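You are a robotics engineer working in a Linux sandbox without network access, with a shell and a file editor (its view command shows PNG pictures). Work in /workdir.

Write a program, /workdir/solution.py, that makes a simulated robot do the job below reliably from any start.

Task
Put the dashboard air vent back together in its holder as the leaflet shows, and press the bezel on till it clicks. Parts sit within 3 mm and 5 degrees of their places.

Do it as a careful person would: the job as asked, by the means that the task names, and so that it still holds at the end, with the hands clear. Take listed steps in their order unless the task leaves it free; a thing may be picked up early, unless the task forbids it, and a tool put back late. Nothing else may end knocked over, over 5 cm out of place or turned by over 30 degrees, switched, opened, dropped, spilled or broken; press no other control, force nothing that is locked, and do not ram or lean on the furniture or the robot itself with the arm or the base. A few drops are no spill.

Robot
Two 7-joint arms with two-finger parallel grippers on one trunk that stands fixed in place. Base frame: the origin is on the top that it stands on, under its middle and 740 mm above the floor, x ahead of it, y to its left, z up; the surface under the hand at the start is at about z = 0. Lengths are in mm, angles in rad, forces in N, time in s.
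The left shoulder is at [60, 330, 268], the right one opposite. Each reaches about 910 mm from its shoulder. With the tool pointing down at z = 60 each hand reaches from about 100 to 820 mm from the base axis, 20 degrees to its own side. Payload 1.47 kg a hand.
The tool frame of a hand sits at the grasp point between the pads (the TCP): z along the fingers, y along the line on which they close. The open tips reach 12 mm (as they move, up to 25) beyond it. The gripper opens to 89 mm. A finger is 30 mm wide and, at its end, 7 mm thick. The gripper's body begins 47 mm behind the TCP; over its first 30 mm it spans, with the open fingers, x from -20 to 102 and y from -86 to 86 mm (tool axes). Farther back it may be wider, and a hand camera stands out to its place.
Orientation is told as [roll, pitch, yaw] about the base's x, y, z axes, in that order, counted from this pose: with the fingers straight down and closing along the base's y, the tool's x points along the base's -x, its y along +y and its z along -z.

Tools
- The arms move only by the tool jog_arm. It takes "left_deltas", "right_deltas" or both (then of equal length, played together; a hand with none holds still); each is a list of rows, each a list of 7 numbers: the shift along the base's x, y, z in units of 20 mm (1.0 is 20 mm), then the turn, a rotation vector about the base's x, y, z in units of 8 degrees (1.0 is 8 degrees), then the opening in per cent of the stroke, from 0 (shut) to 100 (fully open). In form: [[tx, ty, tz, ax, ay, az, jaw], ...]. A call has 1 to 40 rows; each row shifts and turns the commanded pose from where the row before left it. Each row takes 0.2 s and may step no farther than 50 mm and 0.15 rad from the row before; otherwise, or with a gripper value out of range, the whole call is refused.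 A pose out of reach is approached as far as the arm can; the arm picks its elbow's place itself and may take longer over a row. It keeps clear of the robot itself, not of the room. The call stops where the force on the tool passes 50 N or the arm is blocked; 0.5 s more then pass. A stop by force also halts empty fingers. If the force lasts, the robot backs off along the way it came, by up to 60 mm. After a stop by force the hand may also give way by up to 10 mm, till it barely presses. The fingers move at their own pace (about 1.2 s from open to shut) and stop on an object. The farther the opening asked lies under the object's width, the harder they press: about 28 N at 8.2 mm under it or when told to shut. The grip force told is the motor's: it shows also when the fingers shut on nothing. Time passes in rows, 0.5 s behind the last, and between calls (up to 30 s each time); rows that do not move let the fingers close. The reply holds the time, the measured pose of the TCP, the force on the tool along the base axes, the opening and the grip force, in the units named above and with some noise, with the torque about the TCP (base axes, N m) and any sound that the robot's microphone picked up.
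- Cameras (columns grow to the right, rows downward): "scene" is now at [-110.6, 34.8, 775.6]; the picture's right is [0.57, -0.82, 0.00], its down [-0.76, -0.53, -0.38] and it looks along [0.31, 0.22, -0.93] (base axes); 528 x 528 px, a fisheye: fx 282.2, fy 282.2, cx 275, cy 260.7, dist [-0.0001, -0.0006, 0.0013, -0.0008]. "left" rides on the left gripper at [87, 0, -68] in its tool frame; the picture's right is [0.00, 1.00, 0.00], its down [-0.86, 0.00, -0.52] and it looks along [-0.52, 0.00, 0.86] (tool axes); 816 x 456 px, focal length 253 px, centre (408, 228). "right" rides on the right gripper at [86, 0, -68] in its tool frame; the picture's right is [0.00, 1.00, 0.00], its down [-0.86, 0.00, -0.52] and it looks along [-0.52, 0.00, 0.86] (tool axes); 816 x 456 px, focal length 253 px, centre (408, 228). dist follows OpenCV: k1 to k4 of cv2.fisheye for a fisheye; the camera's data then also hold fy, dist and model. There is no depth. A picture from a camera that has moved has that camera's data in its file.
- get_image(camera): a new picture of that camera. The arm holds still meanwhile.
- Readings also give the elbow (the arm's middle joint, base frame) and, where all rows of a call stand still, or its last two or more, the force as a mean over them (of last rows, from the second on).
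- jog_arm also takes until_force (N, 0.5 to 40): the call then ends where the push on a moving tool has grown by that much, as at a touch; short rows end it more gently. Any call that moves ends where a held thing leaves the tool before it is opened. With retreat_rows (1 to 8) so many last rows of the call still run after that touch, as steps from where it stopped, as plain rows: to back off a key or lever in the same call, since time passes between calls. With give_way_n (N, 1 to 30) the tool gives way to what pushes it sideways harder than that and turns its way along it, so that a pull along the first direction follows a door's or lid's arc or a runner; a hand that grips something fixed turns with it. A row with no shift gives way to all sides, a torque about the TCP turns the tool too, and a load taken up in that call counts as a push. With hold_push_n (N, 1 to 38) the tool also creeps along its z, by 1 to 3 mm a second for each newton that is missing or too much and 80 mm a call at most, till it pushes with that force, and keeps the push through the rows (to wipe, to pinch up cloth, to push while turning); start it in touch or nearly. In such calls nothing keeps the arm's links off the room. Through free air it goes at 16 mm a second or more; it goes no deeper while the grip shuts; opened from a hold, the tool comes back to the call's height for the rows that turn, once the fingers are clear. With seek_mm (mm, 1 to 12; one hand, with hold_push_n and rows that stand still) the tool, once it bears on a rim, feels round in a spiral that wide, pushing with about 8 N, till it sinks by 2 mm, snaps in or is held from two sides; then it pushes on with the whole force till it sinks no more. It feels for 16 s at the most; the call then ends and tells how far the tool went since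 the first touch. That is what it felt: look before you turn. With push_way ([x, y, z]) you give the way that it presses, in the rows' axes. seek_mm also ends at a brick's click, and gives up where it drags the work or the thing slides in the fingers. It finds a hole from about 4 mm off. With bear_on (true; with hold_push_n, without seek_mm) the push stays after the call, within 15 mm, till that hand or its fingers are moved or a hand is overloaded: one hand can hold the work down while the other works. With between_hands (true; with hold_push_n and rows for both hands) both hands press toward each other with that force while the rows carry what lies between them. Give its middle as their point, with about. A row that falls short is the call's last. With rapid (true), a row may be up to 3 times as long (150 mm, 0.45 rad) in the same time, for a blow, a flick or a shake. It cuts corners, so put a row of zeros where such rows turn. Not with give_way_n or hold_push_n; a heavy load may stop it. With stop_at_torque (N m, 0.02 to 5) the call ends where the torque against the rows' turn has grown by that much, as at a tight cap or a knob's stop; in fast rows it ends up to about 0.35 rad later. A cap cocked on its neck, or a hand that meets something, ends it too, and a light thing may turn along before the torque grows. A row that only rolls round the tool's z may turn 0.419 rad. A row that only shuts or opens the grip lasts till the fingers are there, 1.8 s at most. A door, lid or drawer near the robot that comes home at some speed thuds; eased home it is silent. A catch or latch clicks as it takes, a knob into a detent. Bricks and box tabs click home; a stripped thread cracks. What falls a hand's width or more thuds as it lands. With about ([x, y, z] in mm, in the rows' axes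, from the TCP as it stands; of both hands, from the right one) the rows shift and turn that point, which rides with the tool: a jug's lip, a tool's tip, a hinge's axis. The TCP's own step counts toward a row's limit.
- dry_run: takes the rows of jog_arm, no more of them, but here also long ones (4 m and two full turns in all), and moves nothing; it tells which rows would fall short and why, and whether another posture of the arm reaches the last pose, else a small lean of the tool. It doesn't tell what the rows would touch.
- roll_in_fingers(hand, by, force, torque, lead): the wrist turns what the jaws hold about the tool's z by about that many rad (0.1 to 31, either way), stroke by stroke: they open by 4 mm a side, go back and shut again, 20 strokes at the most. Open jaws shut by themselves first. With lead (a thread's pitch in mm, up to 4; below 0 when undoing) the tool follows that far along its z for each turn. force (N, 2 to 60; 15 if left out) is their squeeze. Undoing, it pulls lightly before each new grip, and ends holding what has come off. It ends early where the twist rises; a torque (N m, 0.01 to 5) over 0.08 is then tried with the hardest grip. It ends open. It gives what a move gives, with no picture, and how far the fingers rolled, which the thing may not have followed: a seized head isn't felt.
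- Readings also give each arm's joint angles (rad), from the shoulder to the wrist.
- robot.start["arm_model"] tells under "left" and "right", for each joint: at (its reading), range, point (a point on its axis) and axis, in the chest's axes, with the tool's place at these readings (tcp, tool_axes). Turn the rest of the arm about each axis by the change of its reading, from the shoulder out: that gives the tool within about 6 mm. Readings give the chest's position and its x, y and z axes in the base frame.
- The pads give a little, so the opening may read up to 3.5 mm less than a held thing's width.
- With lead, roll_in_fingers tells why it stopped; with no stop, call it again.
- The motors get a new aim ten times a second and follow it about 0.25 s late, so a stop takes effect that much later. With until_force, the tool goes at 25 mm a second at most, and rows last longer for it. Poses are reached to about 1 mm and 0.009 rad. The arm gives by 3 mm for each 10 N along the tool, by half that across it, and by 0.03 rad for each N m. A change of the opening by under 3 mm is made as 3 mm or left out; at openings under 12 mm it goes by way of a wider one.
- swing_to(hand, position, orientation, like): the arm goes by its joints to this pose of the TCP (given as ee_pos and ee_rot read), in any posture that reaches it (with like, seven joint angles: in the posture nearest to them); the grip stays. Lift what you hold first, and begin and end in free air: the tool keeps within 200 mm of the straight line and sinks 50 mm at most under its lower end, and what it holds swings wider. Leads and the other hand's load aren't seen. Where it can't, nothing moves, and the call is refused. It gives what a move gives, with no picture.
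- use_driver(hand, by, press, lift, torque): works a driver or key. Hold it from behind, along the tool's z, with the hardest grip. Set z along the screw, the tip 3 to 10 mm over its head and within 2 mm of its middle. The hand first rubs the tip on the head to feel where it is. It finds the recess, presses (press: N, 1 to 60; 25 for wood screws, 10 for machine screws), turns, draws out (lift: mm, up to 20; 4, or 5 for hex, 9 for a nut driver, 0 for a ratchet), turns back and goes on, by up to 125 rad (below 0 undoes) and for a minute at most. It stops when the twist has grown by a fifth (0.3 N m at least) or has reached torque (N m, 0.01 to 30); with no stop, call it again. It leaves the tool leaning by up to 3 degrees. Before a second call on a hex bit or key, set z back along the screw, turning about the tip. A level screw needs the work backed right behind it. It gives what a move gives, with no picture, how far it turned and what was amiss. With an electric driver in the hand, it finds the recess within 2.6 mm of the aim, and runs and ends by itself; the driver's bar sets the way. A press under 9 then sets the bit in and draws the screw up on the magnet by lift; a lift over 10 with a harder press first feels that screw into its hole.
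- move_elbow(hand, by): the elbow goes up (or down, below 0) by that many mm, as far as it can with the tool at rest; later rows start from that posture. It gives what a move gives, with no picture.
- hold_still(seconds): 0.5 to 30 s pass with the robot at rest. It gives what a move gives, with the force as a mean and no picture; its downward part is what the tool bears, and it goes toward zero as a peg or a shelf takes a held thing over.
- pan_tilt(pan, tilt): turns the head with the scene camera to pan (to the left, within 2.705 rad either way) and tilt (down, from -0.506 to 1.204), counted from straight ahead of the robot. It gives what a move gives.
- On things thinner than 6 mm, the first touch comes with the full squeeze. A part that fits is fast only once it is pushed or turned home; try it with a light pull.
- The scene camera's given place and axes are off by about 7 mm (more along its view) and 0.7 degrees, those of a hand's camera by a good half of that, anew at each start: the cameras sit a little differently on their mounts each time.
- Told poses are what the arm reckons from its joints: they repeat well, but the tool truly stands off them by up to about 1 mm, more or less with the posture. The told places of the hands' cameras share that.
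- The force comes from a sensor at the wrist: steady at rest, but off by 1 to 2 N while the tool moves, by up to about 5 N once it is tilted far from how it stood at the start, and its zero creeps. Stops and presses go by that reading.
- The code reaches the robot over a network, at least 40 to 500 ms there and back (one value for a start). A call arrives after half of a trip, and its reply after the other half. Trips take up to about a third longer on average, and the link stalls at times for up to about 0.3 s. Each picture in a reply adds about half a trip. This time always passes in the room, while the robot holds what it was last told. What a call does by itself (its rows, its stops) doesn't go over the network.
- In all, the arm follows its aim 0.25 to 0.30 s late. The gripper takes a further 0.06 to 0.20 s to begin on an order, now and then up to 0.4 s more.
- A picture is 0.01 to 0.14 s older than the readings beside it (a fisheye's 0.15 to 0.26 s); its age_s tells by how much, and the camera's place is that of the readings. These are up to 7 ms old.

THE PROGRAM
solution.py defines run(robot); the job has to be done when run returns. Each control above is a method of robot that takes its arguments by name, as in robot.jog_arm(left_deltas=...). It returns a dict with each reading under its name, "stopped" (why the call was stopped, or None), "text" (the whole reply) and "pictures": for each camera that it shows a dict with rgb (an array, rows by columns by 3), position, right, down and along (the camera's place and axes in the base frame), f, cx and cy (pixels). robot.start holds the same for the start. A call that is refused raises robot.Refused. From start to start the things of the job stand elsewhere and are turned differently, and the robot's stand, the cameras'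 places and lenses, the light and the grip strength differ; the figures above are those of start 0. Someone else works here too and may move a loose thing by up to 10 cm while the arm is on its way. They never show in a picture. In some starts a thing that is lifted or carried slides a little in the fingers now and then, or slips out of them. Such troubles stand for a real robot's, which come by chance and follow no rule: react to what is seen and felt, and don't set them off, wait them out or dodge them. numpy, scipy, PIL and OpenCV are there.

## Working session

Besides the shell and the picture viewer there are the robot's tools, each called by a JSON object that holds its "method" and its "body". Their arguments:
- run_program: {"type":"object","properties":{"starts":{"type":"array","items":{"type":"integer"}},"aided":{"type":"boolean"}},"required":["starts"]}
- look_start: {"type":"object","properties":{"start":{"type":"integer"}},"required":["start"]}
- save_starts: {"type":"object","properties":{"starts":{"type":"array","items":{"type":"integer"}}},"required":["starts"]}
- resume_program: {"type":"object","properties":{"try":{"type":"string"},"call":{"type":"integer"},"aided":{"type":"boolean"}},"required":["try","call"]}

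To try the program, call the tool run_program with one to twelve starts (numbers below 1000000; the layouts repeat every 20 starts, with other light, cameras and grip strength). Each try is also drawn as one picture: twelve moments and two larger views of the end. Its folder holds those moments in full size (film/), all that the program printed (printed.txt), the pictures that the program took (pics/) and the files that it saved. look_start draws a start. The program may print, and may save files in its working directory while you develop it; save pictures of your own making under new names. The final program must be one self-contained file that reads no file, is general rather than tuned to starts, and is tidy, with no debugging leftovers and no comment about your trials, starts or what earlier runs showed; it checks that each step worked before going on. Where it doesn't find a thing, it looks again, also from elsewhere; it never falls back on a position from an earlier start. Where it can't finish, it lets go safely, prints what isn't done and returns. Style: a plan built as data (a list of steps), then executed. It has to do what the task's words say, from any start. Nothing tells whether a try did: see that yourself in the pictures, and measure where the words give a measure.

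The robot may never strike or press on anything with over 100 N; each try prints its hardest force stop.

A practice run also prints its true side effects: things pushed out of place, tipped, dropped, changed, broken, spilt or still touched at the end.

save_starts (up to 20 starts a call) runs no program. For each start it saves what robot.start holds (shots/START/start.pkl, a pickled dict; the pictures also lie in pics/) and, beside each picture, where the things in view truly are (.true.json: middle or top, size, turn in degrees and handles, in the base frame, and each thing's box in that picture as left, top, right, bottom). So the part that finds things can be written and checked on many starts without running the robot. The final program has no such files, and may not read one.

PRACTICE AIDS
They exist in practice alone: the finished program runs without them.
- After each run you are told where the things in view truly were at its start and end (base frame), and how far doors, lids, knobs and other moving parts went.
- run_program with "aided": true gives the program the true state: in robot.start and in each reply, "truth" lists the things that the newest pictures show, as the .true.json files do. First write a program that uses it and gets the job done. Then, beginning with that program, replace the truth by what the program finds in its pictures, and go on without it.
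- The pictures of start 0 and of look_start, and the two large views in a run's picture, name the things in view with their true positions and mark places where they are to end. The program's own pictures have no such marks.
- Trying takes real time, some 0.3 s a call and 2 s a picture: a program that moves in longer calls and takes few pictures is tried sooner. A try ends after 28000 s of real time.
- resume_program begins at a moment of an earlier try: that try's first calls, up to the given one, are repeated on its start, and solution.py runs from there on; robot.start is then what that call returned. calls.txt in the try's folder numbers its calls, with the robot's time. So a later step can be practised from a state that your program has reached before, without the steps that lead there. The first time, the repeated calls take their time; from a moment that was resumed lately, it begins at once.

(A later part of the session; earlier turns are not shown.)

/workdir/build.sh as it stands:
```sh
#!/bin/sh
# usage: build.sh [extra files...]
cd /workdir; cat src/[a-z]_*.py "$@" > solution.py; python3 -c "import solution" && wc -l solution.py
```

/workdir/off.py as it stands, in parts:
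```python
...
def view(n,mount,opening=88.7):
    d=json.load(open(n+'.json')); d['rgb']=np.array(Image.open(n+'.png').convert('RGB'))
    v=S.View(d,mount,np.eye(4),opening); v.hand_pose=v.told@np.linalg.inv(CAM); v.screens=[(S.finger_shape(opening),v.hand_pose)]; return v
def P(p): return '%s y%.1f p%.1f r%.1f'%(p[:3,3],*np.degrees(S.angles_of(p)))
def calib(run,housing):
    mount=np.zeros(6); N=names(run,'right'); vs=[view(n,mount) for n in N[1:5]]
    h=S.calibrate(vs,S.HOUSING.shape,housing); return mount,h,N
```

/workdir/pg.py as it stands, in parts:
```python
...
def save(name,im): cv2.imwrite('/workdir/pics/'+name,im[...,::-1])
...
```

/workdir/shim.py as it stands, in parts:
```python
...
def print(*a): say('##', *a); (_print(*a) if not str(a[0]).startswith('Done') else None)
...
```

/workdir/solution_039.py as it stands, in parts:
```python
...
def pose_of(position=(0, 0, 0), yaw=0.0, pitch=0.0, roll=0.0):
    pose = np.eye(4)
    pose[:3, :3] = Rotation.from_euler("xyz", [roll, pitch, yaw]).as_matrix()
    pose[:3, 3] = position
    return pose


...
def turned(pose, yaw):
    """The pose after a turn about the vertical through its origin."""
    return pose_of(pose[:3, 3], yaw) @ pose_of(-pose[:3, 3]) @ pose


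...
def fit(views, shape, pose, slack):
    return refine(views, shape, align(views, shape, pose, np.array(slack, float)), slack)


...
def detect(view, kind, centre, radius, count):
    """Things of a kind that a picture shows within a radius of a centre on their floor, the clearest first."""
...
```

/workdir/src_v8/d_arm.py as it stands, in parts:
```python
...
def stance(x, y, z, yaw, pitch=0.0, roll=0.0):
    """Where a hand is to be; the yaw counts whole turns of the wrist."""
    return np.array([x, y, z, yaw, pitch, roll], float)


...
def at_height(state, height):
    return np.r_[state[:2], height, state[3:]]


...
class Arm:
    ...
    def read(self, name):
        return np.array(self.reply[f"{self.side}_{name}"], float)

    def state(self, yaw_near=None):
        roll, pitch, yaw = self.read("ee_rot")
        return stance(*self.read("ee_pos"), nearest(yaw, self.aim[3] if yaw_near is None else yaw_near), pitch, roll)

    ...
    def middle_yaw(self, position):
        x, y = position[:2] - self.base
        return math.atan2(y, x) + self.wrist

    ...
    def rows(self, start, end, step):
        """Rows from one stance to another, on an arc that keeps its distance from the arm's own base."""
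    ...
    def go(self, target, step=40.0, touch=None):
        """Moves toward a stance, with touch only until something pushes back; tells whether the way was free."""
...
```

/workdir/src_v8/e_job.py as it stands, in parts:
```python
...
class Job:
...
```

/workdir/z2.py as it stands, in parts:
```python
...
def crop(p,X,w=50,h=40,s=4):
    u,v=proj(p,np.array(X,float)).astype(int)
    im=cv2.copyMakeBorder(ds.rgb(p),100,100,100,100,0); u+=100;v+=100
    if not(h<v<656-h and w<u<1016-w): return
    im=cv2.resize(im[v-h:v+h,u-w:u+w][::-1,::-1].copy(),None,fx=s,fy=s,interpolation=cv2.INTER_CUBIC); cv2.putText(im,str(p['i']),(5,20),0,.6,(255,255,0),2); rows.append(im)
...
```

```bash
cd /workdir; ls runs/039_start208; ls runs/039_start208/pics | grep png | tail -16; head -c 1500 runs/039_start208/calls.txt; echo; tail -75 runs/039_start208/calls.txt | cut -c1-220; cat off.py; cat br.py; cat tr.py; cat shim.py; ls
```

```text
calls.txt
film
film.png
pics
printed.txt
solution.py
338_left.png
341_left.png
346_right.png
348_right.png
350_right.png
355_right.png
363_right.png
371_right.png
373_right.png
378_right.png
380_right.png
382_right.png
387_right.png
395_right.png
402_right.png
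404_right.png
1 1.5 s jog_arm
2 7.0 s swing_to
3 8.3 s jog_arm
4 9.9 s swing_to
5 12.4 s jog_arm
6 12.5 s get_image
7 13.8 s dry_run
8 16.9 s jog_arm
9 17.0 s get_image
10 17.2 s dry_run
11 18.5 s jog_arm
12 18.6 s get_image
13 18.8 s dry_run
14 21.9 s jog_arm
15 22.1 s get_image
16 22.3 s dry_run
17 25.4 s jog_arm
18 25.5 s get_image
19 32.3 s jog_arm
20 33.8 s swing_to
21 33.9 s dry_run
22 35.9 s jog_arm
23 36.1 s get_image
24 41.8 s jog_arm
25 41.9 s get_image
26 44.8 s jog_arm
27 44.9 s get_image
28 47.2 s dry_run
29 49.1 s jog_arm
30 52.6 s jog_arm
31 52.7 s get_image
32 55.0 s jog_arm
33 56.1 s jog_arm
34 56.3 s dry_run
35 57.5 s jog_arm
36 59.2 s jog_arm
37 61.5 s jog_arm
38 62.8 s jog_arm
39 62.9 s get_image
40 64.8 s jog_arm
41 68.3 s jog_arm
42 69.7 s jog_arm
43 71.0 s jog_arm
44 72.1 s jog_arm
45 74.8 s jog_arm
46 74.9 s get_image
47 77.7 s jog_arm
48 77.8 s get_image
49 83.8 s jog_arm
50 87.5 s swing_to
51 87.6 s dry_run
52 89.6 s jog_arm
53 89.8 s get_image
54 95.2 s jog_arm
55 95.3 s get_image
56 98.1 s jog_arm
57 98.2 s get_image
58 100.1 s dry_run
59 101.6 s jog_arm
60 105.1 s jog_arm
61 105.2 s get_image
62 107.5 s jog_arm
63 109.0 s jog_arm
64 109.2 s dry_run
65 110.4 s jog_arm
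66 112.1 s jog_arm
67 114.4 s jog_arm
68 115.7 s jog_arm
69 115.8 s get_image
70 117.6 s jog_arm
71 121.4 s jog_arm
72 122.8 s jog_arm
73 124.1 s jog_arm
74 125.2 s jog_arm
75 127.9 s jog_arm
76 128.0 s get_image
77 130.8 s jog_arm
78 130.9 s get_image
79 137.0 s jog_arm
80 137.1 s dry_run
81 140.4
322 536.3 s jog_arm
323 537.6 s jog_arm
324 538.5 s jog_arm
325 540.2 s jog_arm
326 540.3 s get_image
327 543.1 s jog_arm
328 543.2 s get_image
329 548.1 s jog_arm
330 551.7 s swing_to
331 551.8 s dry_run
332 554.5 s jog_arm
333 554.7 s get_image
334 559.8 s jog_arm
335 559.9 s get_image
336 562.7 s jog_arm
337 562.8 s get_image
338 565.2 s dry_run
339 566.7 s jog_arm
340 570.6 s jog_arm
341 570.7 s get_image
342 573.0 s jog_arm
343 574.9 s jog_arm
344 575.0 s dry_run
345 576.3 s jog_arm
346 578.1 s jog_arm
347 583.3 s jog_arm
348 585.0 s jog_arm
349 585.1 s get_image
350 587.0 s jog_arm
351 589.7 s jog_arm
352 591.0 s jog_arm
353 592.3 s jog_arm
354 594.0 s jog_arm
355 597.5 s jog_arm
356 597.6 s get_image
357 600.4 s jog_arm
358 600.5 s get_image
359 604.4 s jog_arm
360 606.0 s jog_arm
361 608.1 s jog_arm
362 610.2 s jog_arm
363 612.3 s jog_arm
364 614.4 s jog_arm
365 616.5 s jog_arm
366 618.5 s jog_arm
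367 620.6 s jog_arm
368 622.7 s jog_arm
369 624.7 s jog_arm
370 626.4 s jog_arm
371 627.3 s jog_arm
372 629.0 s jog_arm
373 630.9 s jog_arm
374 633.0 s jog_arm
375 635.1 s jog_arm
376 637.2 s jog_arm
377 639.3 s jog_arm
378 641.4 s jog_arm
379 643.5 s jog_arm
380 645.6 s jog_arm
381 647.4 s jog_arm
382 649.1 s jog_arm
383 650.0 s jog_arm
384 651.7 s jog_arm
385 653.7 s jog_arm
386 655.9 s jog_arm
387 658.0 s jog_arm
388 660.0 s jog_arm
389 662.1 s jog_arm
390 664.2 s jog_arm
391 666.3 s jog_arm
392 668.4 s jog_arm
393 670.4 s jog_arm
394 672.1 s jog_arm
395 676.0 s jog_arm
396 679.8 s swing_to
"""offline views of an unaided run"""
import json,glob,numpy as np,importlib.util,sys
from PIL import Image
spec=importlib.util.spec_from_file_location('S',sys.argv[2] if len(sys.argv)>2 and sys.argv[2].endswith('.py') else 'solution_035.py'); S=importlib.util.module_from_spec(spec); sys.modules['S']=S; spec.loader.exec_module(S)
np.set_printoptions(precision=1,suppress=True,linewidth=200)
CAM=np.eye(4); CAM[:3,:3]=np.array([[0,1,0],[.86,0,.52],[.52,0,-.86]]).T; CAM[:3,:3]=S.Rotation.from_matrix(CAM[:3,:3]).as_matrix(); CAM[:3,3]=(-86,0,68)
def names(run,side): return [f[:-5] for f in sorted(glob.glob(f'runs/{run}/pics/*_{side}.json'))][1:]
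def view(n,mount,opening=88.7):
    d=json.load(open(n+'.json')); d['rgb']=np.array(Image.open(n+'.png').convert('RGB'))
    v=S.View(d,mount,np.eye(4),opening); v.hand_pose=v.told@np.linalg.inv(CAM); v.screens=[(S.finger_shape(opening),v.hand_pose)]; return v
def P(p): return '%s y%.1f p%.1f r%.1f'%(p[:3,3],*np.degrees(S.angles_of(p)))
def calib(run,housing):
    mount=np.zeros(6); N=names(run,'right'); vs=[view(n,mount) for n in N[1:5]]
    h=S.calibrate(vs,S.HOUSING.shape,housing); return mount,h,N
"""brief of a run: the recoveries"""
import sys,re,glob
for f in sorted(sum((glob.glob('runs/%s*/out.txt'%a) for a in sys.argv[1:]),[])):
    print('=====',f); L=open(f).read().split('\n'); flat=False
    for l in L:
        if 'PICK' in l: flat='rest 1' in l
        if 'SLIDES' in l: flat=True
        if '## Done' in l: flat=False
        if 'INJECTED' in l or ('slipped' in l and not flat): continue
        if ('##' in l and 'Done' not in l) or 'Traceback' in l or 'Error' in l or 'SLIDES' in l or (flat and re.search('PICK|GOT|push|feel|grip call|see_held|examine',l)):
            print(re.sub(r' ypr \[.*?\]| q \[.*?\]| F \[.*?\]','',re.sub(r'  +',' ',l))[:150])
        if 'grip call' in l and re.search(r' 28\.\d ->',l): flat=False
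    print(' '.join(re.findall(r'## Done: (?:lay in |lay the )?(\w+ ?\d?)',open(f).read())), '| injected',sum('INJECTED' in l for l in L), '| end',L[-2][:7])
"""tray track between pictures, with the events in between"""
import sys,re,pickle,numpy as np
for run in sys.argv[1:]:
    L=pickle.load(open(f'runs/{run}/log.pkl','rb')); print('=====',run); last={}
    for i,l in enumerate(L):
        for t in l['truth'] or []:
            if 'tray' in t['name']:
                n=t['name'][:4]; c=np.array(t['centre'][:2])
                if n in last and np.linalg.norm(c-last[n][0])>2.5: print(' ',n,last[n][0],'->',c,'d',c-last[n][0],'between pic',last[n][1],last[n][2],'and',i,l['where'],'call',l['call'])
                last[n]=(c,i,l['where'])


# ======== development shim
import pickle as _pk, time as _tm, traceback as _tb
np.set_printoptions(precision=1, suppress=True, linewidth=200)
_OUT, _LOG, _ST = [], [], dict(truth=None, t=0, n=0)
def say(*a): _OUT.append('%6.1f ' % _ST['t'] + ' '.join(str(x) for x in a))
_print = print
def print(*a): say('##', *a); (_print(*a) if not str(a[0]).startswith('Done') else None)
def _P(p): return '%s y%.1f p%.1f r%.1f' % (p[:3, 3], *np.degrees(Rotation.from_matrix(p[:3, :3]).as_euler('xyz'))[::-1])
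def _near(name, p):
    T = [t for t in _ST['truth'] or [] if name.split()[-1] in t['name']]
    if not T: return ''
    t = min(T, key=lambda t: np.linalg.norm(np.array(t['centre']) - p[:3, 3]))
    return '| true %s y%s t%s' % (t['centre'], t['yaw'], t.get('tilt'))
class _Robot:
    def __init__(s, r): s._r = r; s.start = r.start; s.Refused = r.Refused
    def __getattr__(s, name):
        def call(**k):
            r = getattr(s._r, name)(**k); _ST['n'] += 1
            if r.get('truth') is not None: _ST['truth'] = r['truth']
            _ST['t'] = r.get('time_s') or _ST['t']
            if name == 'dry_run':
                if 'every row' not in r['text']: say('    dry', r['text'][:170].replace('\n', ' '))
            else:
                for l in r.get('text', '').split('\n'):
                    if any(w in l for w in ('reach', 'heard', 'stopped in')) and 'as was asked' not in l: say('    ! call', _ST['n'], l[:150])
            return r
        return call
_look = Arm.look
def _look2(s, *a):
    v = _look(s, *a); _LOG.append(dict(told=v.told, focal=v.focal, centre=v.centre, mount=s.mount, hand_pose=v.hand_pose, opening=float(s.read('width')), side=s.side, truth=_ST['truth'], call=_ST['n'], where=[f.name for f in _tb.extract_stack() if f.name not in ('look_round', 'look_closer')][-2], housing=_ST['job'].housing))
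    v.id = len(_LOG) - 1; return v
Arm.look = _look2
_KINDS = {id(k.shape): k.name for k in (HOUSING, WHEEL, BEZEL, VANE, SLAT)}
_fit, _detect, _go, _grip, _cal, _init = fit, detect, Arm.go, Arm.grip, calibrate, Job.__init__
def fit(views, shape, pose, slack):
    r = _fit(views, shape, pose, slack); w = _tb.extract_stack()[-2].name
    if w not in ('<genexpr>', '<listcomp>', 'detect', 'calibrate', 'examine'): say('  fit', w, [v.id for v in views], _KINDS.get(id(shape)), 'moved', local(pose, r[0][:3, 3]), _P(r[0]), 's%.2f' % r[1], _near(_KINDS.get(id(shape), '?'), r[0]))
    return r
def detect(view, kind, *a):
    r = _detect(view, kind, *a); say('  detect', view.id, kind.name, '; '.join('%s s%.2f' % (_P(x.pose), x.support) for x in r[:4]), _near(kind.name, r[0].pose) if r else ''); return r
_examine = examine
def examine(views, kind, *a):
    r = _examine(views, kind, *a); say('  examine', [v.id for v in views], kind.name, _P(r.pose), 's%.2f' % r.support, _near(kind.name, r.pose)); return r
def calibrate(views, *a):
    r = _cal(views, *a); say('  calibrate', len(views), views[0].mount * [1, 1, 1, 57, 57, 57], r is not None and _P(r)); return r
def _go2(s, target, step=40.0, touch=None):
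    r = _go(s, target, step, touch)
    if touch and (touch < 6 or not r): say('    feel', 'ok' if r else 'STOP', s.state()[:3], 'ypr', np.degrees(s.state()[3:]), 'err', (s.state() - target)[:3], 'F', s.read('wrist_force'))
    return r
def _grip2(s, o): r = _grip(s, o); say('    grip call', _ST['n'], round(o, 1), '->', r, 'q', s.read('joint angles')); return r
def _init2(s, r): _init(s, r); _ST['job'] = s
Arm.go, Arm.grip, Job.__init__ = _go2, _grip2, _init2
_room = find_room
def find_room(view, *a):
    r = _room(view, *a); say('  SLIDES', view.id, r[0][:2], 'held', r[1].held[:3, 3]); return r
_jog0 = Arm.jog
def _jog3(s, rows, **k):
    _jog0(s, rows, **k)
    if 'hold_push_n' in k: say('    push', k['hold_push_n'], s.read('ee_pos'), 'F', s.read('wrist_force'), s.reply['stopped'])
Arm.jog = _jog3
_run = run
def run(robot):
    try: _run(_Robot(robot))
    except Exception: say(_tb.format_exc()); _print(_tb.format_exc()[-400:])
    finally:
        say('END', [(t['name'][-5:], t['centre'], t.get('tilt')) for t in _ST['truth'] or [] if t['name'][-4:] in ('slat', 'vane', 'heel', 'ezel')])
        open('out.txt', 'w').write('\n'.join(_OUT) + '\n'); _pk.dump(_LOG, open('log.pkl', 'wb'))
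__pycache__
aided1.py
aided2.py
base1.py
br.py
build.sh
c_left.npy
c_right.npy
cases.pkl
cases_f.pkl
d2.py
ds.py
ds3.py
exp_drop.py
exp_flip.py
exp_pinch.py
exp_pins.py
exp_reach.py
exp_slide.py
f1.py
f2.py
f3.py
f4.py
f5.py
f6.py
g1.py
g2.py
g3.py
g4.py
inj.py
inj_h.py
k1.py
k2.py
k3.py
k4.py
kin.py
lib0.py
lib1.py
m1.py
m2.py
m3.py
m4.py
m4b.py
m5.py
margins.py
mont.py
mounts.pkl
off.py
only_wb.py
pg.py
pics
rough.pkl
runs
shim.py
shots
solution.py
solution_035.py
solution_039.py
src
src_v1
src_v2
src_v3
src_v4
src_v5
src_v6
src_v7
src_v8
st.py
stale.py
start0
summ.py
sw.py
sw2.py
t0.py
t1.py
t2.py
t3.py
t4.py
t5.py
tr.py
u1.py
u2.py
u3.py
u4.py
u5.py
u6.py
u7.py
v1.py
vw.py
z1.py
z2.py
z3.py
z4.py
z5.py
z6.py
```

```bash
cd /workdir; ls runs/039_start206/pics | grep png | tail -40 | tr '\n' ' '; tail -130 runs/039_start206/calls.txt | cut -c1-200
```

```text
288_left.png 291_left.png 298_left.png 306_left.png 308_left.png 313_left.png 315_left.png 317_left.png 318_left.png 325_left.png 328_left.png 329_left.png 336_left.png 338_left.png 339_left.png 344_left.png 353_left.png 355_left.png 359_left.png 361_left.png 363_left.png 364_left.png 371_left.png 373_left.png 378_left.png 381_left.png 383_left.png 384_left.png 390_left.png 392_left.png 396_left.png 399_left.png 401_left.png 402_left.png 408_left.png 410_left.png 414_left.png 416_left.png 419_left.png 420_left.png 261 487.9 s jog_arm
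262 489.4 s jog_arm
263 490.4 s jog_arm
264 493.2 s jog_arm
265 493.5 s get_image
266 497.3 s jog_arm
267 497.6 s get_image
268 503.6 s jog_arm
269 503.9 s dry_run
270 506.1 s jog_arm
271 506.4 s get_image
272 510.5 s jog_arm
273 510.8 s get_image
274 513.7 s jog_arm
275 514.0 s get_image
276 516.4 s get_image
277 518.3 s jog_arm
278 522.4 s jog_arm
279 523.8 s jog_arm
280 525.4 s jog_arm
281 527.2 s jog_arm
282 530.1 s jog_arm
283 530.4 s get_image
284 533.4 s jog_arm
285 533.7 s get_image
286 536.1 s get_image
287 538.1 s jog_arm
288 542.1 s jog_arm
289 543.7 s jog_arm
290 544.8 s jog_arm
291 546.6 s jog_arm
292 549.4 s jog_arm
293 549.7 s get_image
294 552.6 s jog_arm
295 553.0 s get_image
296 555.2 s get_image
297 555.8 s dry_run
298 559.0 s jog_arm
299 563.0 s jog_arm
300 563.3 s get_image
301 566.3 s jog_arm
302 567.7 s jog_arm
303 592.5 s jog_arm
304 594.0 s jog_arm
305 597.0 s jog_arm
306 599.0 s jog_arm
307 601.4 s jog_arm
308 601.7 s get_image
309 604.7 s jog_arm
310 605.0 s get_image
311 611.0 s jog_arm
312 611.3 s dry_run
313 613.5 s jog_arm
314 613.8 s get_image
315 618.3 s jog_arm
316 618.5 s get_image
317 621.6 s jog_arm
318 621.9 s get_image
319 624.2 s get_image
320 626.2 s jog_arm
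321 630.6 s jog_arm
322 631.8 s jog_arm
323 634.3 s jog_arm
324 637.1 s jog_arm
325 637.4 s get_image
326 640.4 s jog_arm
327 640.6 s get_image
328 648.4 s jog_arm
329 650.4 s swing_to
330 650.7 s dry_run
331 653.1 s jog_arm
332 653.4 s get_image
333 657.7 s jog_arm
334 658.0 s get_image
335 660.9 s jog_arm
336 661.2 s get_image
337 663.5 s get_image
338 665.5 s jog_arm
339 669.9 s jog_arm
340 671.1 s jog_arm
341 672.8 s jog_arm
342 674.8 s jog_arm
343 675.1 s get_image
344 678.1 s jog_arm
345 678.4 s get_image
346 685.1 s jog_arm
347 685.5 s dry_run
348 688.4 s jog_arm
349 688.7 s get_image
350 692.6 s jog_arm
351 692.9 s get_image
352 695.9 s jog_arm
353 696.1 s get_image
354 698.4 s get_image
355 699.9 s jog_arm
356 704.0 s jog_arm
357 705.4 s jog_arm
358 707.0 s jog_arm
359 709.2 s jog_arm
360 709.5 s get_image
361 712.4 s jog_arm
362 712.7 s get_image
363 719.2 s jog_arm
364 719.5 s dry_run
365 722.5 s jog_arm
366 722.8 s get_image
367 727.0 s jog_arm
368 727.3 s get_image
369 730.3 s jog_arm
370 730.6 s get_image
371 732.7 s get_image
372 734.1 s jog_arm
373 738.1 s jog_arm
374 739.5 s jog_arm
375 740.5 s jog_arm
376 741.6 s jog_arm
377 742.6 s jog_arm
378 743.6 s jog_arm
379 744.6 s jog_arm
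380 745.7 s jog_arm
381 746.7 s jog_arm
382 747.7 s jog_arm
383 748.7 s jog_arm
384 749.8 s jog_arm
385 750.8 s jog_arm
386 751.8 s jog_arm
387 752.8 s jog_arm
388 753.8 s jog_arm
389 754.8 s jog_arm
390 755.8 s jog_arm
```

```bash
cd /workdir; cat mont.py | head -30; python3 - <<'E'
from PIL import Image
import glob
def mont(files,out,cols=2,crop=None,scale=1):
    ims=[Image.open(f).convert('RGB') for f in files]
    if crop: ims=[i.crop(crop) for i in ims]
    ims=[i.resize((int(i.width*scale),int(i.height*scale)),Image.LANCZOS) for i in ims]
    w,h=ims[0].size; rows=(len(ims)+cols-1)//cols
    M=Image.new('RGB',(w*cols,h*rows))
    for k,i in enumerate(ims): M.paste(i,((k%cols)*w,(k//cols)*h))
    M.save(out)
r='runs/039_start208/pics/'
mont([r+f'{n}_right.png' for n in (378,380,382,387,395,402,404)],'pics/m208.png',2,(108,30,708,400),1.2)
r='runs/039_start206/pics/'
mont([r+f'{n}_left.png' for n in (315,317,328,338,344,363,383,419)],'pics/m206.png',2,(108,30,708,400),1.2)
E
```

```text
import sys
from PIL import Image
# usage: mont.py out cols scale rot files...
out=sys.argv[1]; cols=int(sys.argv[2]); sc=float(sys.argv[3]); rot=int(sys.argv[4]); fs=sys.argv[5:]
ims=[Image.open(f).convert('RGB') for f in fs]
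ims=[i.rotate(rot,expand=True) if rot else i for i in ims]
ims=[i.resize((int(i.width*sc),int(i.height*sc)),Image.LANCZOS) for i in ims]
w=max(i.width for i in ims);h=max(i.height for i in ims)
W=Image.new('RGB',(w*cols,h*((len(ims)+cols-1)//cols)))
for k,i in enumerate(ims): W.paste(i,((k%cols)*w,(k//cols)*h))
W.save(out)
```

View /workdir/pics/m208.png

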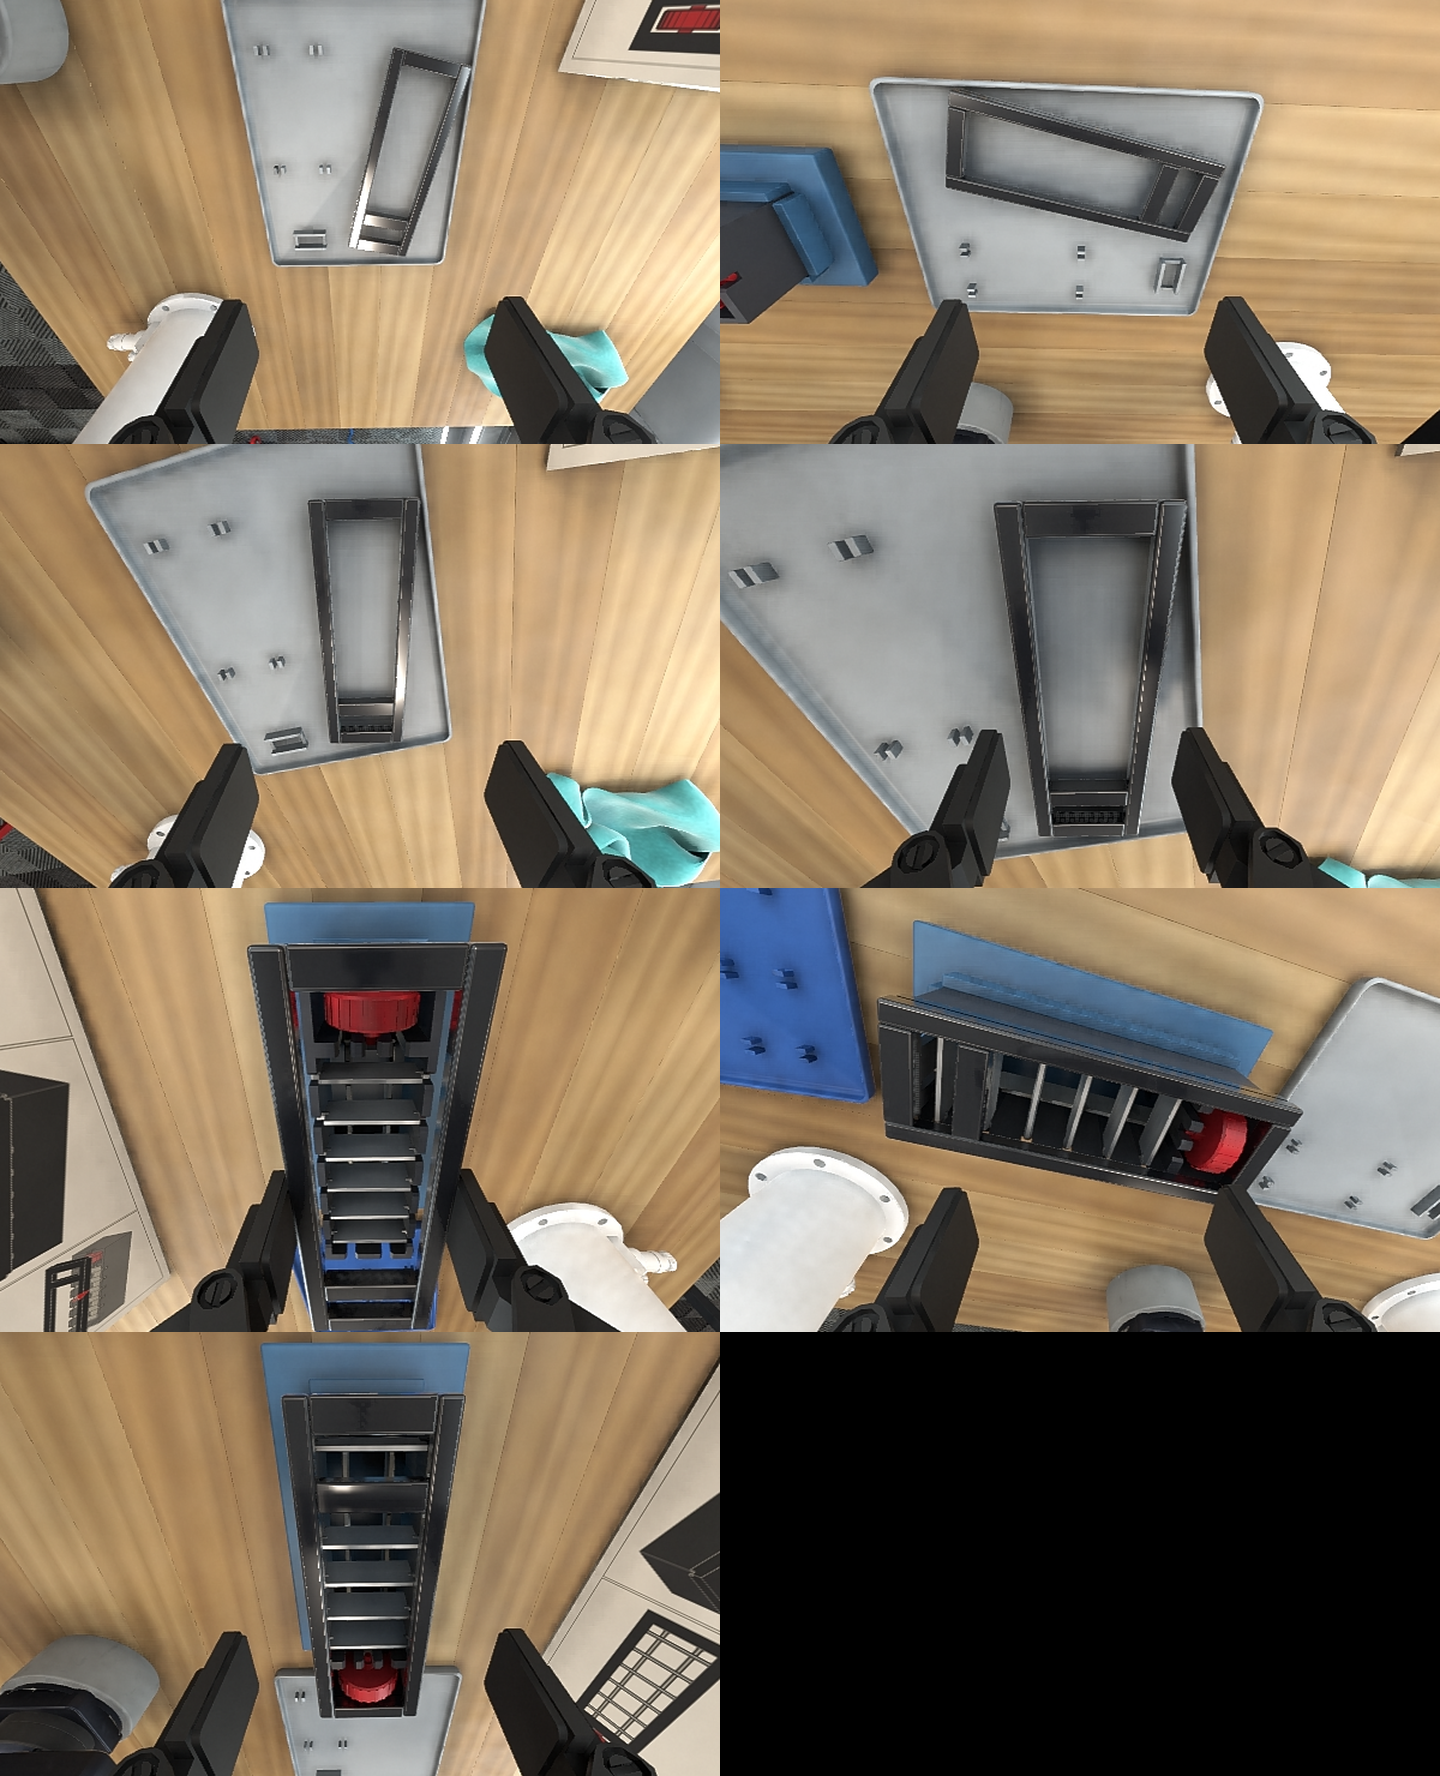

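View /workdir/pics/m206.png

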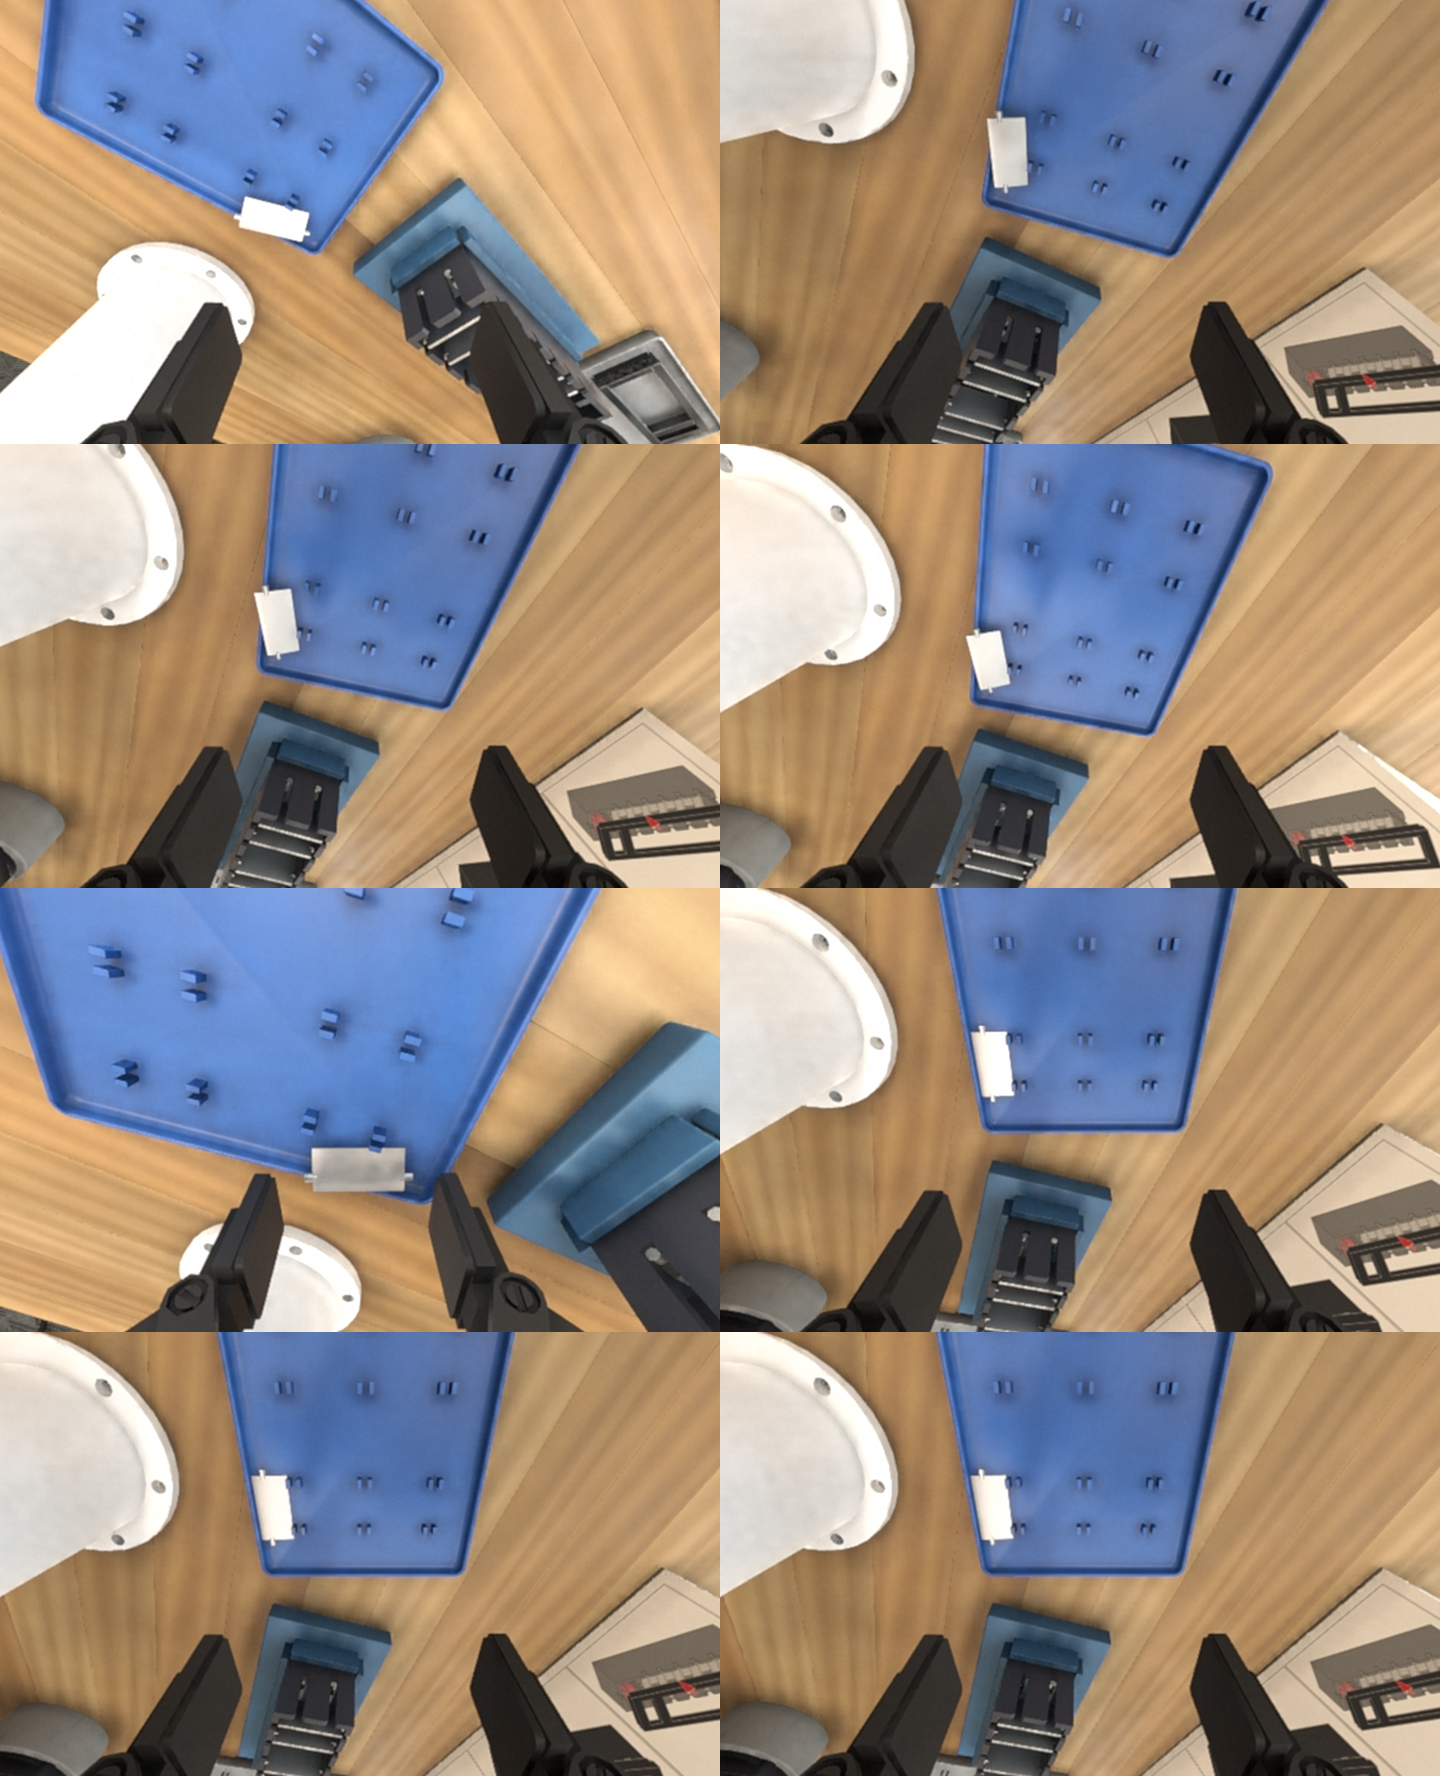

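```bash
cd /workdir; cat > a1.py <<'E'
import sys; sys.argv=['x','y','solution_039.py']
from off import *
run='039_start208'
mount,h,N=calib(run,S.pose_of((250,150,0),-np.pi/2)); print(mount,P(h))
V={int(n.split('/')[-1][:3]):view(n,mount) for n in N if int(n.split('/')[-1][:3])>370}
B=S.BEZEL
for k in (378,380,382):
    v=V[k]; v.screens+=[(S.HOUSING_BULK,h)]
    for s in S.detect(v,B,(293,-120,4),60,2): print(k,P(s.pose),'%.2f'%s.support)
true=S.pose_of((293,-120,11),np.radians(-103))
for ks in ((378,),(380,),(382,),(380,382)):
    for flip in (0,np.pi):
        p,s=S.fit([V[k] for k in ks],B.shape,S.turned(true,flip),(8,6,0,0,0,0.05)); print(ks,flip>0,P(p),'%.3f'%s)
true=S.pose_of((250,149,85),np.radians(90))
for ks in ((402,),(404,),(402,404)):
    for flip in (0,np.pi):
        p,s=S.fit([V[k] for k in ks],B.shape,S.turned(true,flip),(4,4,0,0,0,0.05)); print(ks,flip>0,P(p),'%.3f'%s)
E
python3 a1.py
```

```text
[-5.1 -0.5 -1.4 -0.   0.   0. ] [249.3 149.2   0. ] y-90.1 p0.0 r0.0
378 [ 291.5 -120.8   11. ] y-103.1 p0.0 r0.0 0.75
380 [ 292.3 -120.5   11. ] y-102.7 p0.0 r0.0 0.80
380 [ 287.5 -135.5   11. ] y-99.4 p0.0 r0.0 0.36
382 [ 291.9 -120.6   11. ] y77.4 p0.0 r0.0 0.67
(378,) False [ 291.5 -120.8   11. ] y-103.1 p0.0 r0.0 0.758
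(378,) True [ 291.5 -121.1   11. ] y76.8 p0.0 r0.0 0.692
(380,) False [ 292.3 -120.5   11. ] y-102.7 p0.0 r0.0 0.801
(380,) True [ 292.3 -120.6   11. ] y77.3 p0.0 r0.0 0.737
(382,) False [ 292.  -120.6   11. ] y-102.5 p0.0 r0.0 0.726
(382,) True [ 291.9 -120.7   11. ] y77.4 p0.0 r0.0 0.691
(380, 382) False [ 292.1 -120.6   11. ] y-102.6 p0.0 r0.0 0.791
(380, 382) True [ 292.1 -120.6   11. ] y77.4 p0.0 r0.0 0.733
(402,) False [249.8 148.3  85. ] y90.1 p0.0 r0.0 0.810
(402,) True [249.8 148.4  85. ] y-89.8 p0.0 r0.0 0.746
(404,) False [250.  147.7  85. ] y89.9 p0.0 r0.0 0.722
(404,) True [250.1 147.6  85. ] y-90.0 p0.0 r0.0 0.700
(402, 404) False [249.9 147.7  85. ] y89.9 p0.0 r0.0 0.719
(402, 404) True [249.9 147.7  85. ] y-90.0 p0.0 r0.0 0.701
```

```bash
cd /workdir; cat inj.py; cat inj_h.py; cat kin.py | head -60; ls runs | awk -F_ '{print $1}' | uniq -c | tail -22; du -sh runs; nproc
```

```text
# ======== drop injection (development)
_INJ = dict(left=None, n={}, rng=None, p=0.9, flat=set(), kinds=('vane', 'slat'), rows=(4, 9), times=2)
_pick, _jog = Job.pick, Arm.jog
def _pick2(s, arm, kind, sighting):
    say('  PICK', kind.name, 'rest', int(sighting.rest is not kind.rests[0]), _P(sighting.pose))
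    held = _pick(s, arm, kind, sighting)
    say('  GOT', kind.name, held[:3, 3])
    if _INJ['rng'] is None: _INJ['rng'] = np.random.default_rng(int(s.robot.start['pictures']['scene']['rgb'].sum()) % 100000)
    rng, key = _INJ['rng'], len(s.fitted)
    _INJ['left'] = None
    if sighting.rest is not kind.rests[0] or kind in (VANE, SLAT) and sum(kind.name in t['name'] and (t.get('tilt') or 0) > 45 and t['centre'][2] < 30 for t in _ST['truth'] or []) > (kind is SLAT): _INJ['flat'].add(kind.name)
    if kind.name in _INJ['kinds'] and kind.name not in _INJ['flat'] and _INJ['n'].get(key, 0) < _INJ['times'] and rng.random() < _INJ['p']:
        _INJ['n'][key] = _INJ['n'].get(key, 0) + 1
        _INJ['left'] = int(rng.integers(*_INJ['rows']))
    return held
def _jog2(s, rows, **k):
    left = _INJ['left']
    if not s.load or left is None or k: return _jog(s, rows, **k)
    if left > len(rows):
        _INJ['left'] -= len(rows); return _jog(s, rows, **k)
    _INJ['left'] = None
    o = 100 * (s.load + 12) / WIDE
    _jog(s, rows[:left] + [r[:6] + [o] for r in rows[left:left + 2]] + [[0] * 6 + [o]] * 4)
    say('  INJECTED drop at', s.read('ee_pos'))
    _jog(s, [[0] * 7])
Job.pick, Arm.jog = _pick2, _jog2

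# ======== development: the remembered housing pose is falsified while a part is on its way
PLAN[:] = PLAN[:7]
_pick, _N = Job.pick, dict(n=0)
def _pick2(s, *a):
    r = _pick(s, *a); _N['n'] += 1
    d = {2: (35, -45, 0), 4: (-2, 9, 0), 6: (-30, 21, 0)}.get(_N['n'])
    if d: s.housing = pose_of(d) @ s.housing; say('## FALSIFIED', d)
    return r
Job.pick = _pick2
import numpy as np, pickle, math
from scipy.spatial.transform import Rotation as Rot
PI=math.pi
R0=np.diag([-1.,1.,-1.])
def rmat(rpy): return Rot.from_euler('xyz',rpy).as_matrix()
def rod(a,t):
    K=np.array([[0,-a[2],a[1]],[a[2],0,-a[0]],[-a[1],a[0],0]]); return np.eye(3)+math.sin(t)*K+(1-math.cos(t))*K@K
class Kin:
    def __init__(s,start,hand):
        m=start['arm_model'][hand]; s.at=np.array(m['at']); s.rng=np.array(m['range'])
        s.P=np.array(m['point'])+np.array(start['chest position']); s.A=np.array(m['axis']); s.A/=np.linalg.norm(s.A,axis=1)[:,None]
        s.tcp=np.array(m['tcp'])+np.array(start['chest position']); s.T=np.array(m['tool_axes']).T
    def fk(s,q):
        R=np.eye(3);t=np.zeros(3);P=[];A=[]
        for i in range(7):
            p=R@s.P[i]+t;a=R@s.A[i];P.append(p);A.append(a)
            Q=rod(a,q[i]-s.at[i]);R=Q@R;t=Q@(t-p)+p
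        return R@s.tcp+t,R@s.T,np.array(P),np.array(A)
    def ik(s,p,R,q0,pref=None,it=150):
        q=np.array(q0,float)
        for k in range(it):
            x,T,P,A=s.fk(q); e=np.r_[(p-x)/300,Rot.from_matrix(R@T.T).as_rotvec()]
            J=np.vstack([np.cross(A,x-P).T/300,A.T]); Ji=J.T@np.linalg.inv(J@J.T+1e-4*np.eye(6))
            dq=Ji@e
            if pref is not None and k<it-30: dq+=(np.eye(7)-np.linalg.pinv(J)@J)@(pref-q)*0.3
            dq*=min(1,0.3/(abs(dq).max()+1e-9)); q=np.clip(q+dq,s.rng[:,0]+.02,s.rng[:,1]-.02)
            if abs(dq).max()<1e-5: break
        return q,np.linalg.norm(e)
if __name__=='__main__':
    np.set_printoptions(precision=2,suppress=True,linewidth=200)
    st=pickle.load(open('shots/0/start.pkl','rb')); L=pickle.load(open('runs/005_start0/log.pkl','rb'))
    K={h:Kin(st,h) for h in('left','right')}
    for i in (0,12,21,27,33,36): print(K[L[i]['hand']].fk(L[i]['q'])[0]-L[i]['ee_pos'])
    k=K['left']; print(k.fk(np.zeros(7))[2],k.fk(np.zeros(7))[3])
    print(K['right'].fk(np.zeros(7))[2],K['right'].fk(np.zeros(7))[3])
    for p,yaw in (([205,348,28],-PI/2),([205,348,28],PI/2),([149,445,28],-PI/2),([295,432,28],-PI/2),([250,217,90],PI),([200,317,90],PI),([200,212,90],PI)):
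        az=-math.atan2(p[1]-330,p[0]-60)
        for sg in (1,-1):
            q0=np.array([az,-0.5,0,2.7,sg*2.7,-0.6,0])
            q,e=k.ik(np.array(p,float),rmat([0,0,yaw])@R0,q0,q0)
            print(p,round(yaw,2),q,round(e,4),'elbow',k.fk(q)[2][3],'wrist',k.fk(q)[2][5])
      4 018
      4 019
      4 020
      1 021
      1 022
      1 023
      1 024
      1 025
      1 026
      4 027
      1 028
      1 029
      4 030
      4 031
      4 032
      6 033
      8 034
     10 035
      3 036
     12 037
      2 038
     12 039
5.6G	runs
2
```

```bash
cd /workdir; cat > exp_stuck.py <<'E'

def run(robot):
    np.set_printoptions(precision=2, suppress=True, linewidth=200)
    job = Job(robot); arm = job.arms['left']
    arm.aim = arm.state(arm.middle_yaw(arm.read('ee_pos'))); arm.opening = 0
    def show(w):
        t = arm.reply['text']
        print(w, arm.state(), 'q', arm.read('joint angles'), 'elbow', arm.read('elbow'), '|', ' / '.join(l for l in t.split('\n') if not l.startswith(('left_', 'right_', 'chest', 'head', 'time')))[:420])
    show('start')
    print(robot.start.get('arm_model', {}).get('left', {}).get('range'))
    r = robot.dry_run(left_deltas=arm.rows(arm.aim, at_height(arm.aim, 135), 20)); print('dry up', r['text'][:500])
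    arm.go(at_height(arm.aim, 135), 20); show('up')
    out = arm.aim + stance(50, 0, 0, 0)
    r = robot.dry_run(left_deltas=arm.rows(arm.aim, out, 20)); print('dry out', r['text'][:500])
    arm.go(out, 20); show('out')
    arm.go(at_height(arm.aim, 135), 20); show('up')
E
./build.sh exp_stuck.py
```

```text
1157 solution.py
```

{"method": "resume_program", "body": {"try": "039_start206", "call": 375}}

```text
start 206: the program ran to its end; ended at 746 s after 5 calls; force stops 0; side effects: none; picture: runs/040_start206/film.png
truly, at the start (base frame, mm): silver slat middle [190.0, 422.0, 15.0], turned -78.0 degrees; silver slat middle [234.0, 431.0, 15.0], turned -78.0 degrees; silver slat middle [279.0, 441.0, 15.0], turned -78.0 degrees; silver slat middle [208.0, 340.0, 15.0], turned -78.0 degrees; silver slat middle [252.0, 349.0, 15.0], turned -78.0 degrees; silver slat middle [296.0, 358.0, 15.0], turned -78.0 degrees; white vane middle [187.0, -76.0, 15.0], turned -90.0 degrees; white vane middle [227.0, -76.0, 15.0], turned -90.0 degrees; red thumb wheel middle [209.0, -194.0, 22.0], turned -90.0 degrees; black bezel middle [301.0, -110.0, 11.0], turned -90.0 degrees; air vent leaflet middle [544.0, 159.0, 133.0], turned -98.0 degrees; vent housing middle [250.0, 150.0, 51.0], turned -90.0 degrees; grey parts tray middle [255.0, -110.0, 7.0], turned -90.0 degrees; vent holder middle [250.0, 150.0, 19.0], turned -90.0 degrees; garage door section middle [826.0, 39.0, 427.0], turned to -0.0 degrees (shut 0.0, open 95.0)
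truly, at the end (base frame, mm): silver slat middle [249.0, 112.0, 70.0], turned -180.0 degrees; silver slat middle [249.0, 196.0, 70.0], turned -180.0 degrees; silver slat middle [250.0, 154.0, 70.0], turned -180.0 degrees; silver slat middle [186.0, 336.0, 6.0], turned -72.0 degrees; silver slat middle [249.0, 217.0, 70.0], turned -180.0 degrees; silver slat middle [249.0, 133.0, 70.0], turned -180.0 degrees; white vane middle [260.0, 165.0, 46.0], turned -90.0 degrees; red thumb wheel middle [209.0, -194.0, 22.0], turned -90.0 degrees; black bezel middle [301.0, -110.0, 11.0], turned -90.0 degrees; blue parts tray middle [231.0, 396.0, 6.0], turned -72.0 degrees; vent housing middle [249.0, 150.0, 51.0], turned -90.0 degrees; vent holder middle [250.0, 150.0, 19.0], turned -90.0 degrees; grey parts tray middle [255.0, -110.0, 7.0], turned -90.0 degrees; teal towel middle [503.0, -395.0, 20.0], its own corners [[523.0, -391.0, 1.0], [573.0, -454.0, 1.0], [517.0, -434.0, 51.0], [436.0, -300.0, 1.0]], 29% lying open; air vent leaflet middle [544.0, 159.0, 133.0], turned -98.0 degrees
truly, parts that move: garage door section turns from 0 (shut) to 95 (open) degrees: -0 at the start, -0 to -0 on the way, -0 at the end
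start [186.6  336.2   59.    -1.25   0.     0.  ] q [ 0.45 -0.33 -0.37  2.92  2.91 -0.54 -0.95] elbow [ 23.9 368.  561. ] | left hand out of reach, approached as far as the arm can: row 1 (row 1: the arm would meet the robot's body; short by 17.0 mm and 0.0 rad) / left joints allow a turn about the tool's z of: [1.222, 0.0]
[[-3.05433, 3.05433], [-2.02458, 2.05949], [-3.05433, 3.05433], [-0.05236, 3.15905], [-3.05433, 3.05433], [-1.65806, 3.10669], [-3.05433, 3.05433]]
dry up left hand would fall short: row 1, 2, 3, 4 (row 1: the arm would meet the robot's body; short by 18.0 mm and 0.0 rad; another posture of the arm reaches the last pose)
up [186.5  336.2   59.7   -1.25   0.     0.  ] q [ 0.45 -0.34 -0.37  2.92  2.91 -0.54 -0.95] elbow [ 22.9 368.9 561. ] | left hand out of reach, approached as far as the arm can: row 1 (row 1: the arm would meet the robot's body; short by 18.0 mm and 0.0 rad) / left joints allow a turn about the tool's z of: [1.222, 0.0]
dry out every row is in reach
out [236.2  336.3   60.    -1.25   0.     0.  ] q [ 0.52 -0.15 -0.49  2.75  3.   -0.53 -1.1 ] elbow [ 75.1 349.9 564.9] | left joints allow a turn about the tool's z of: [3.316, -0.873]
up [236.5  336.1  136.    -1.25  -0.     0.  ] q [ 0.46 -0.38 -0.37  2.68  2.96 -0.83 -1.02] elbow [ 11.  375.2 558.1] | left joints allow a turn about the tool's z of: [3.316, -4.189]
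```

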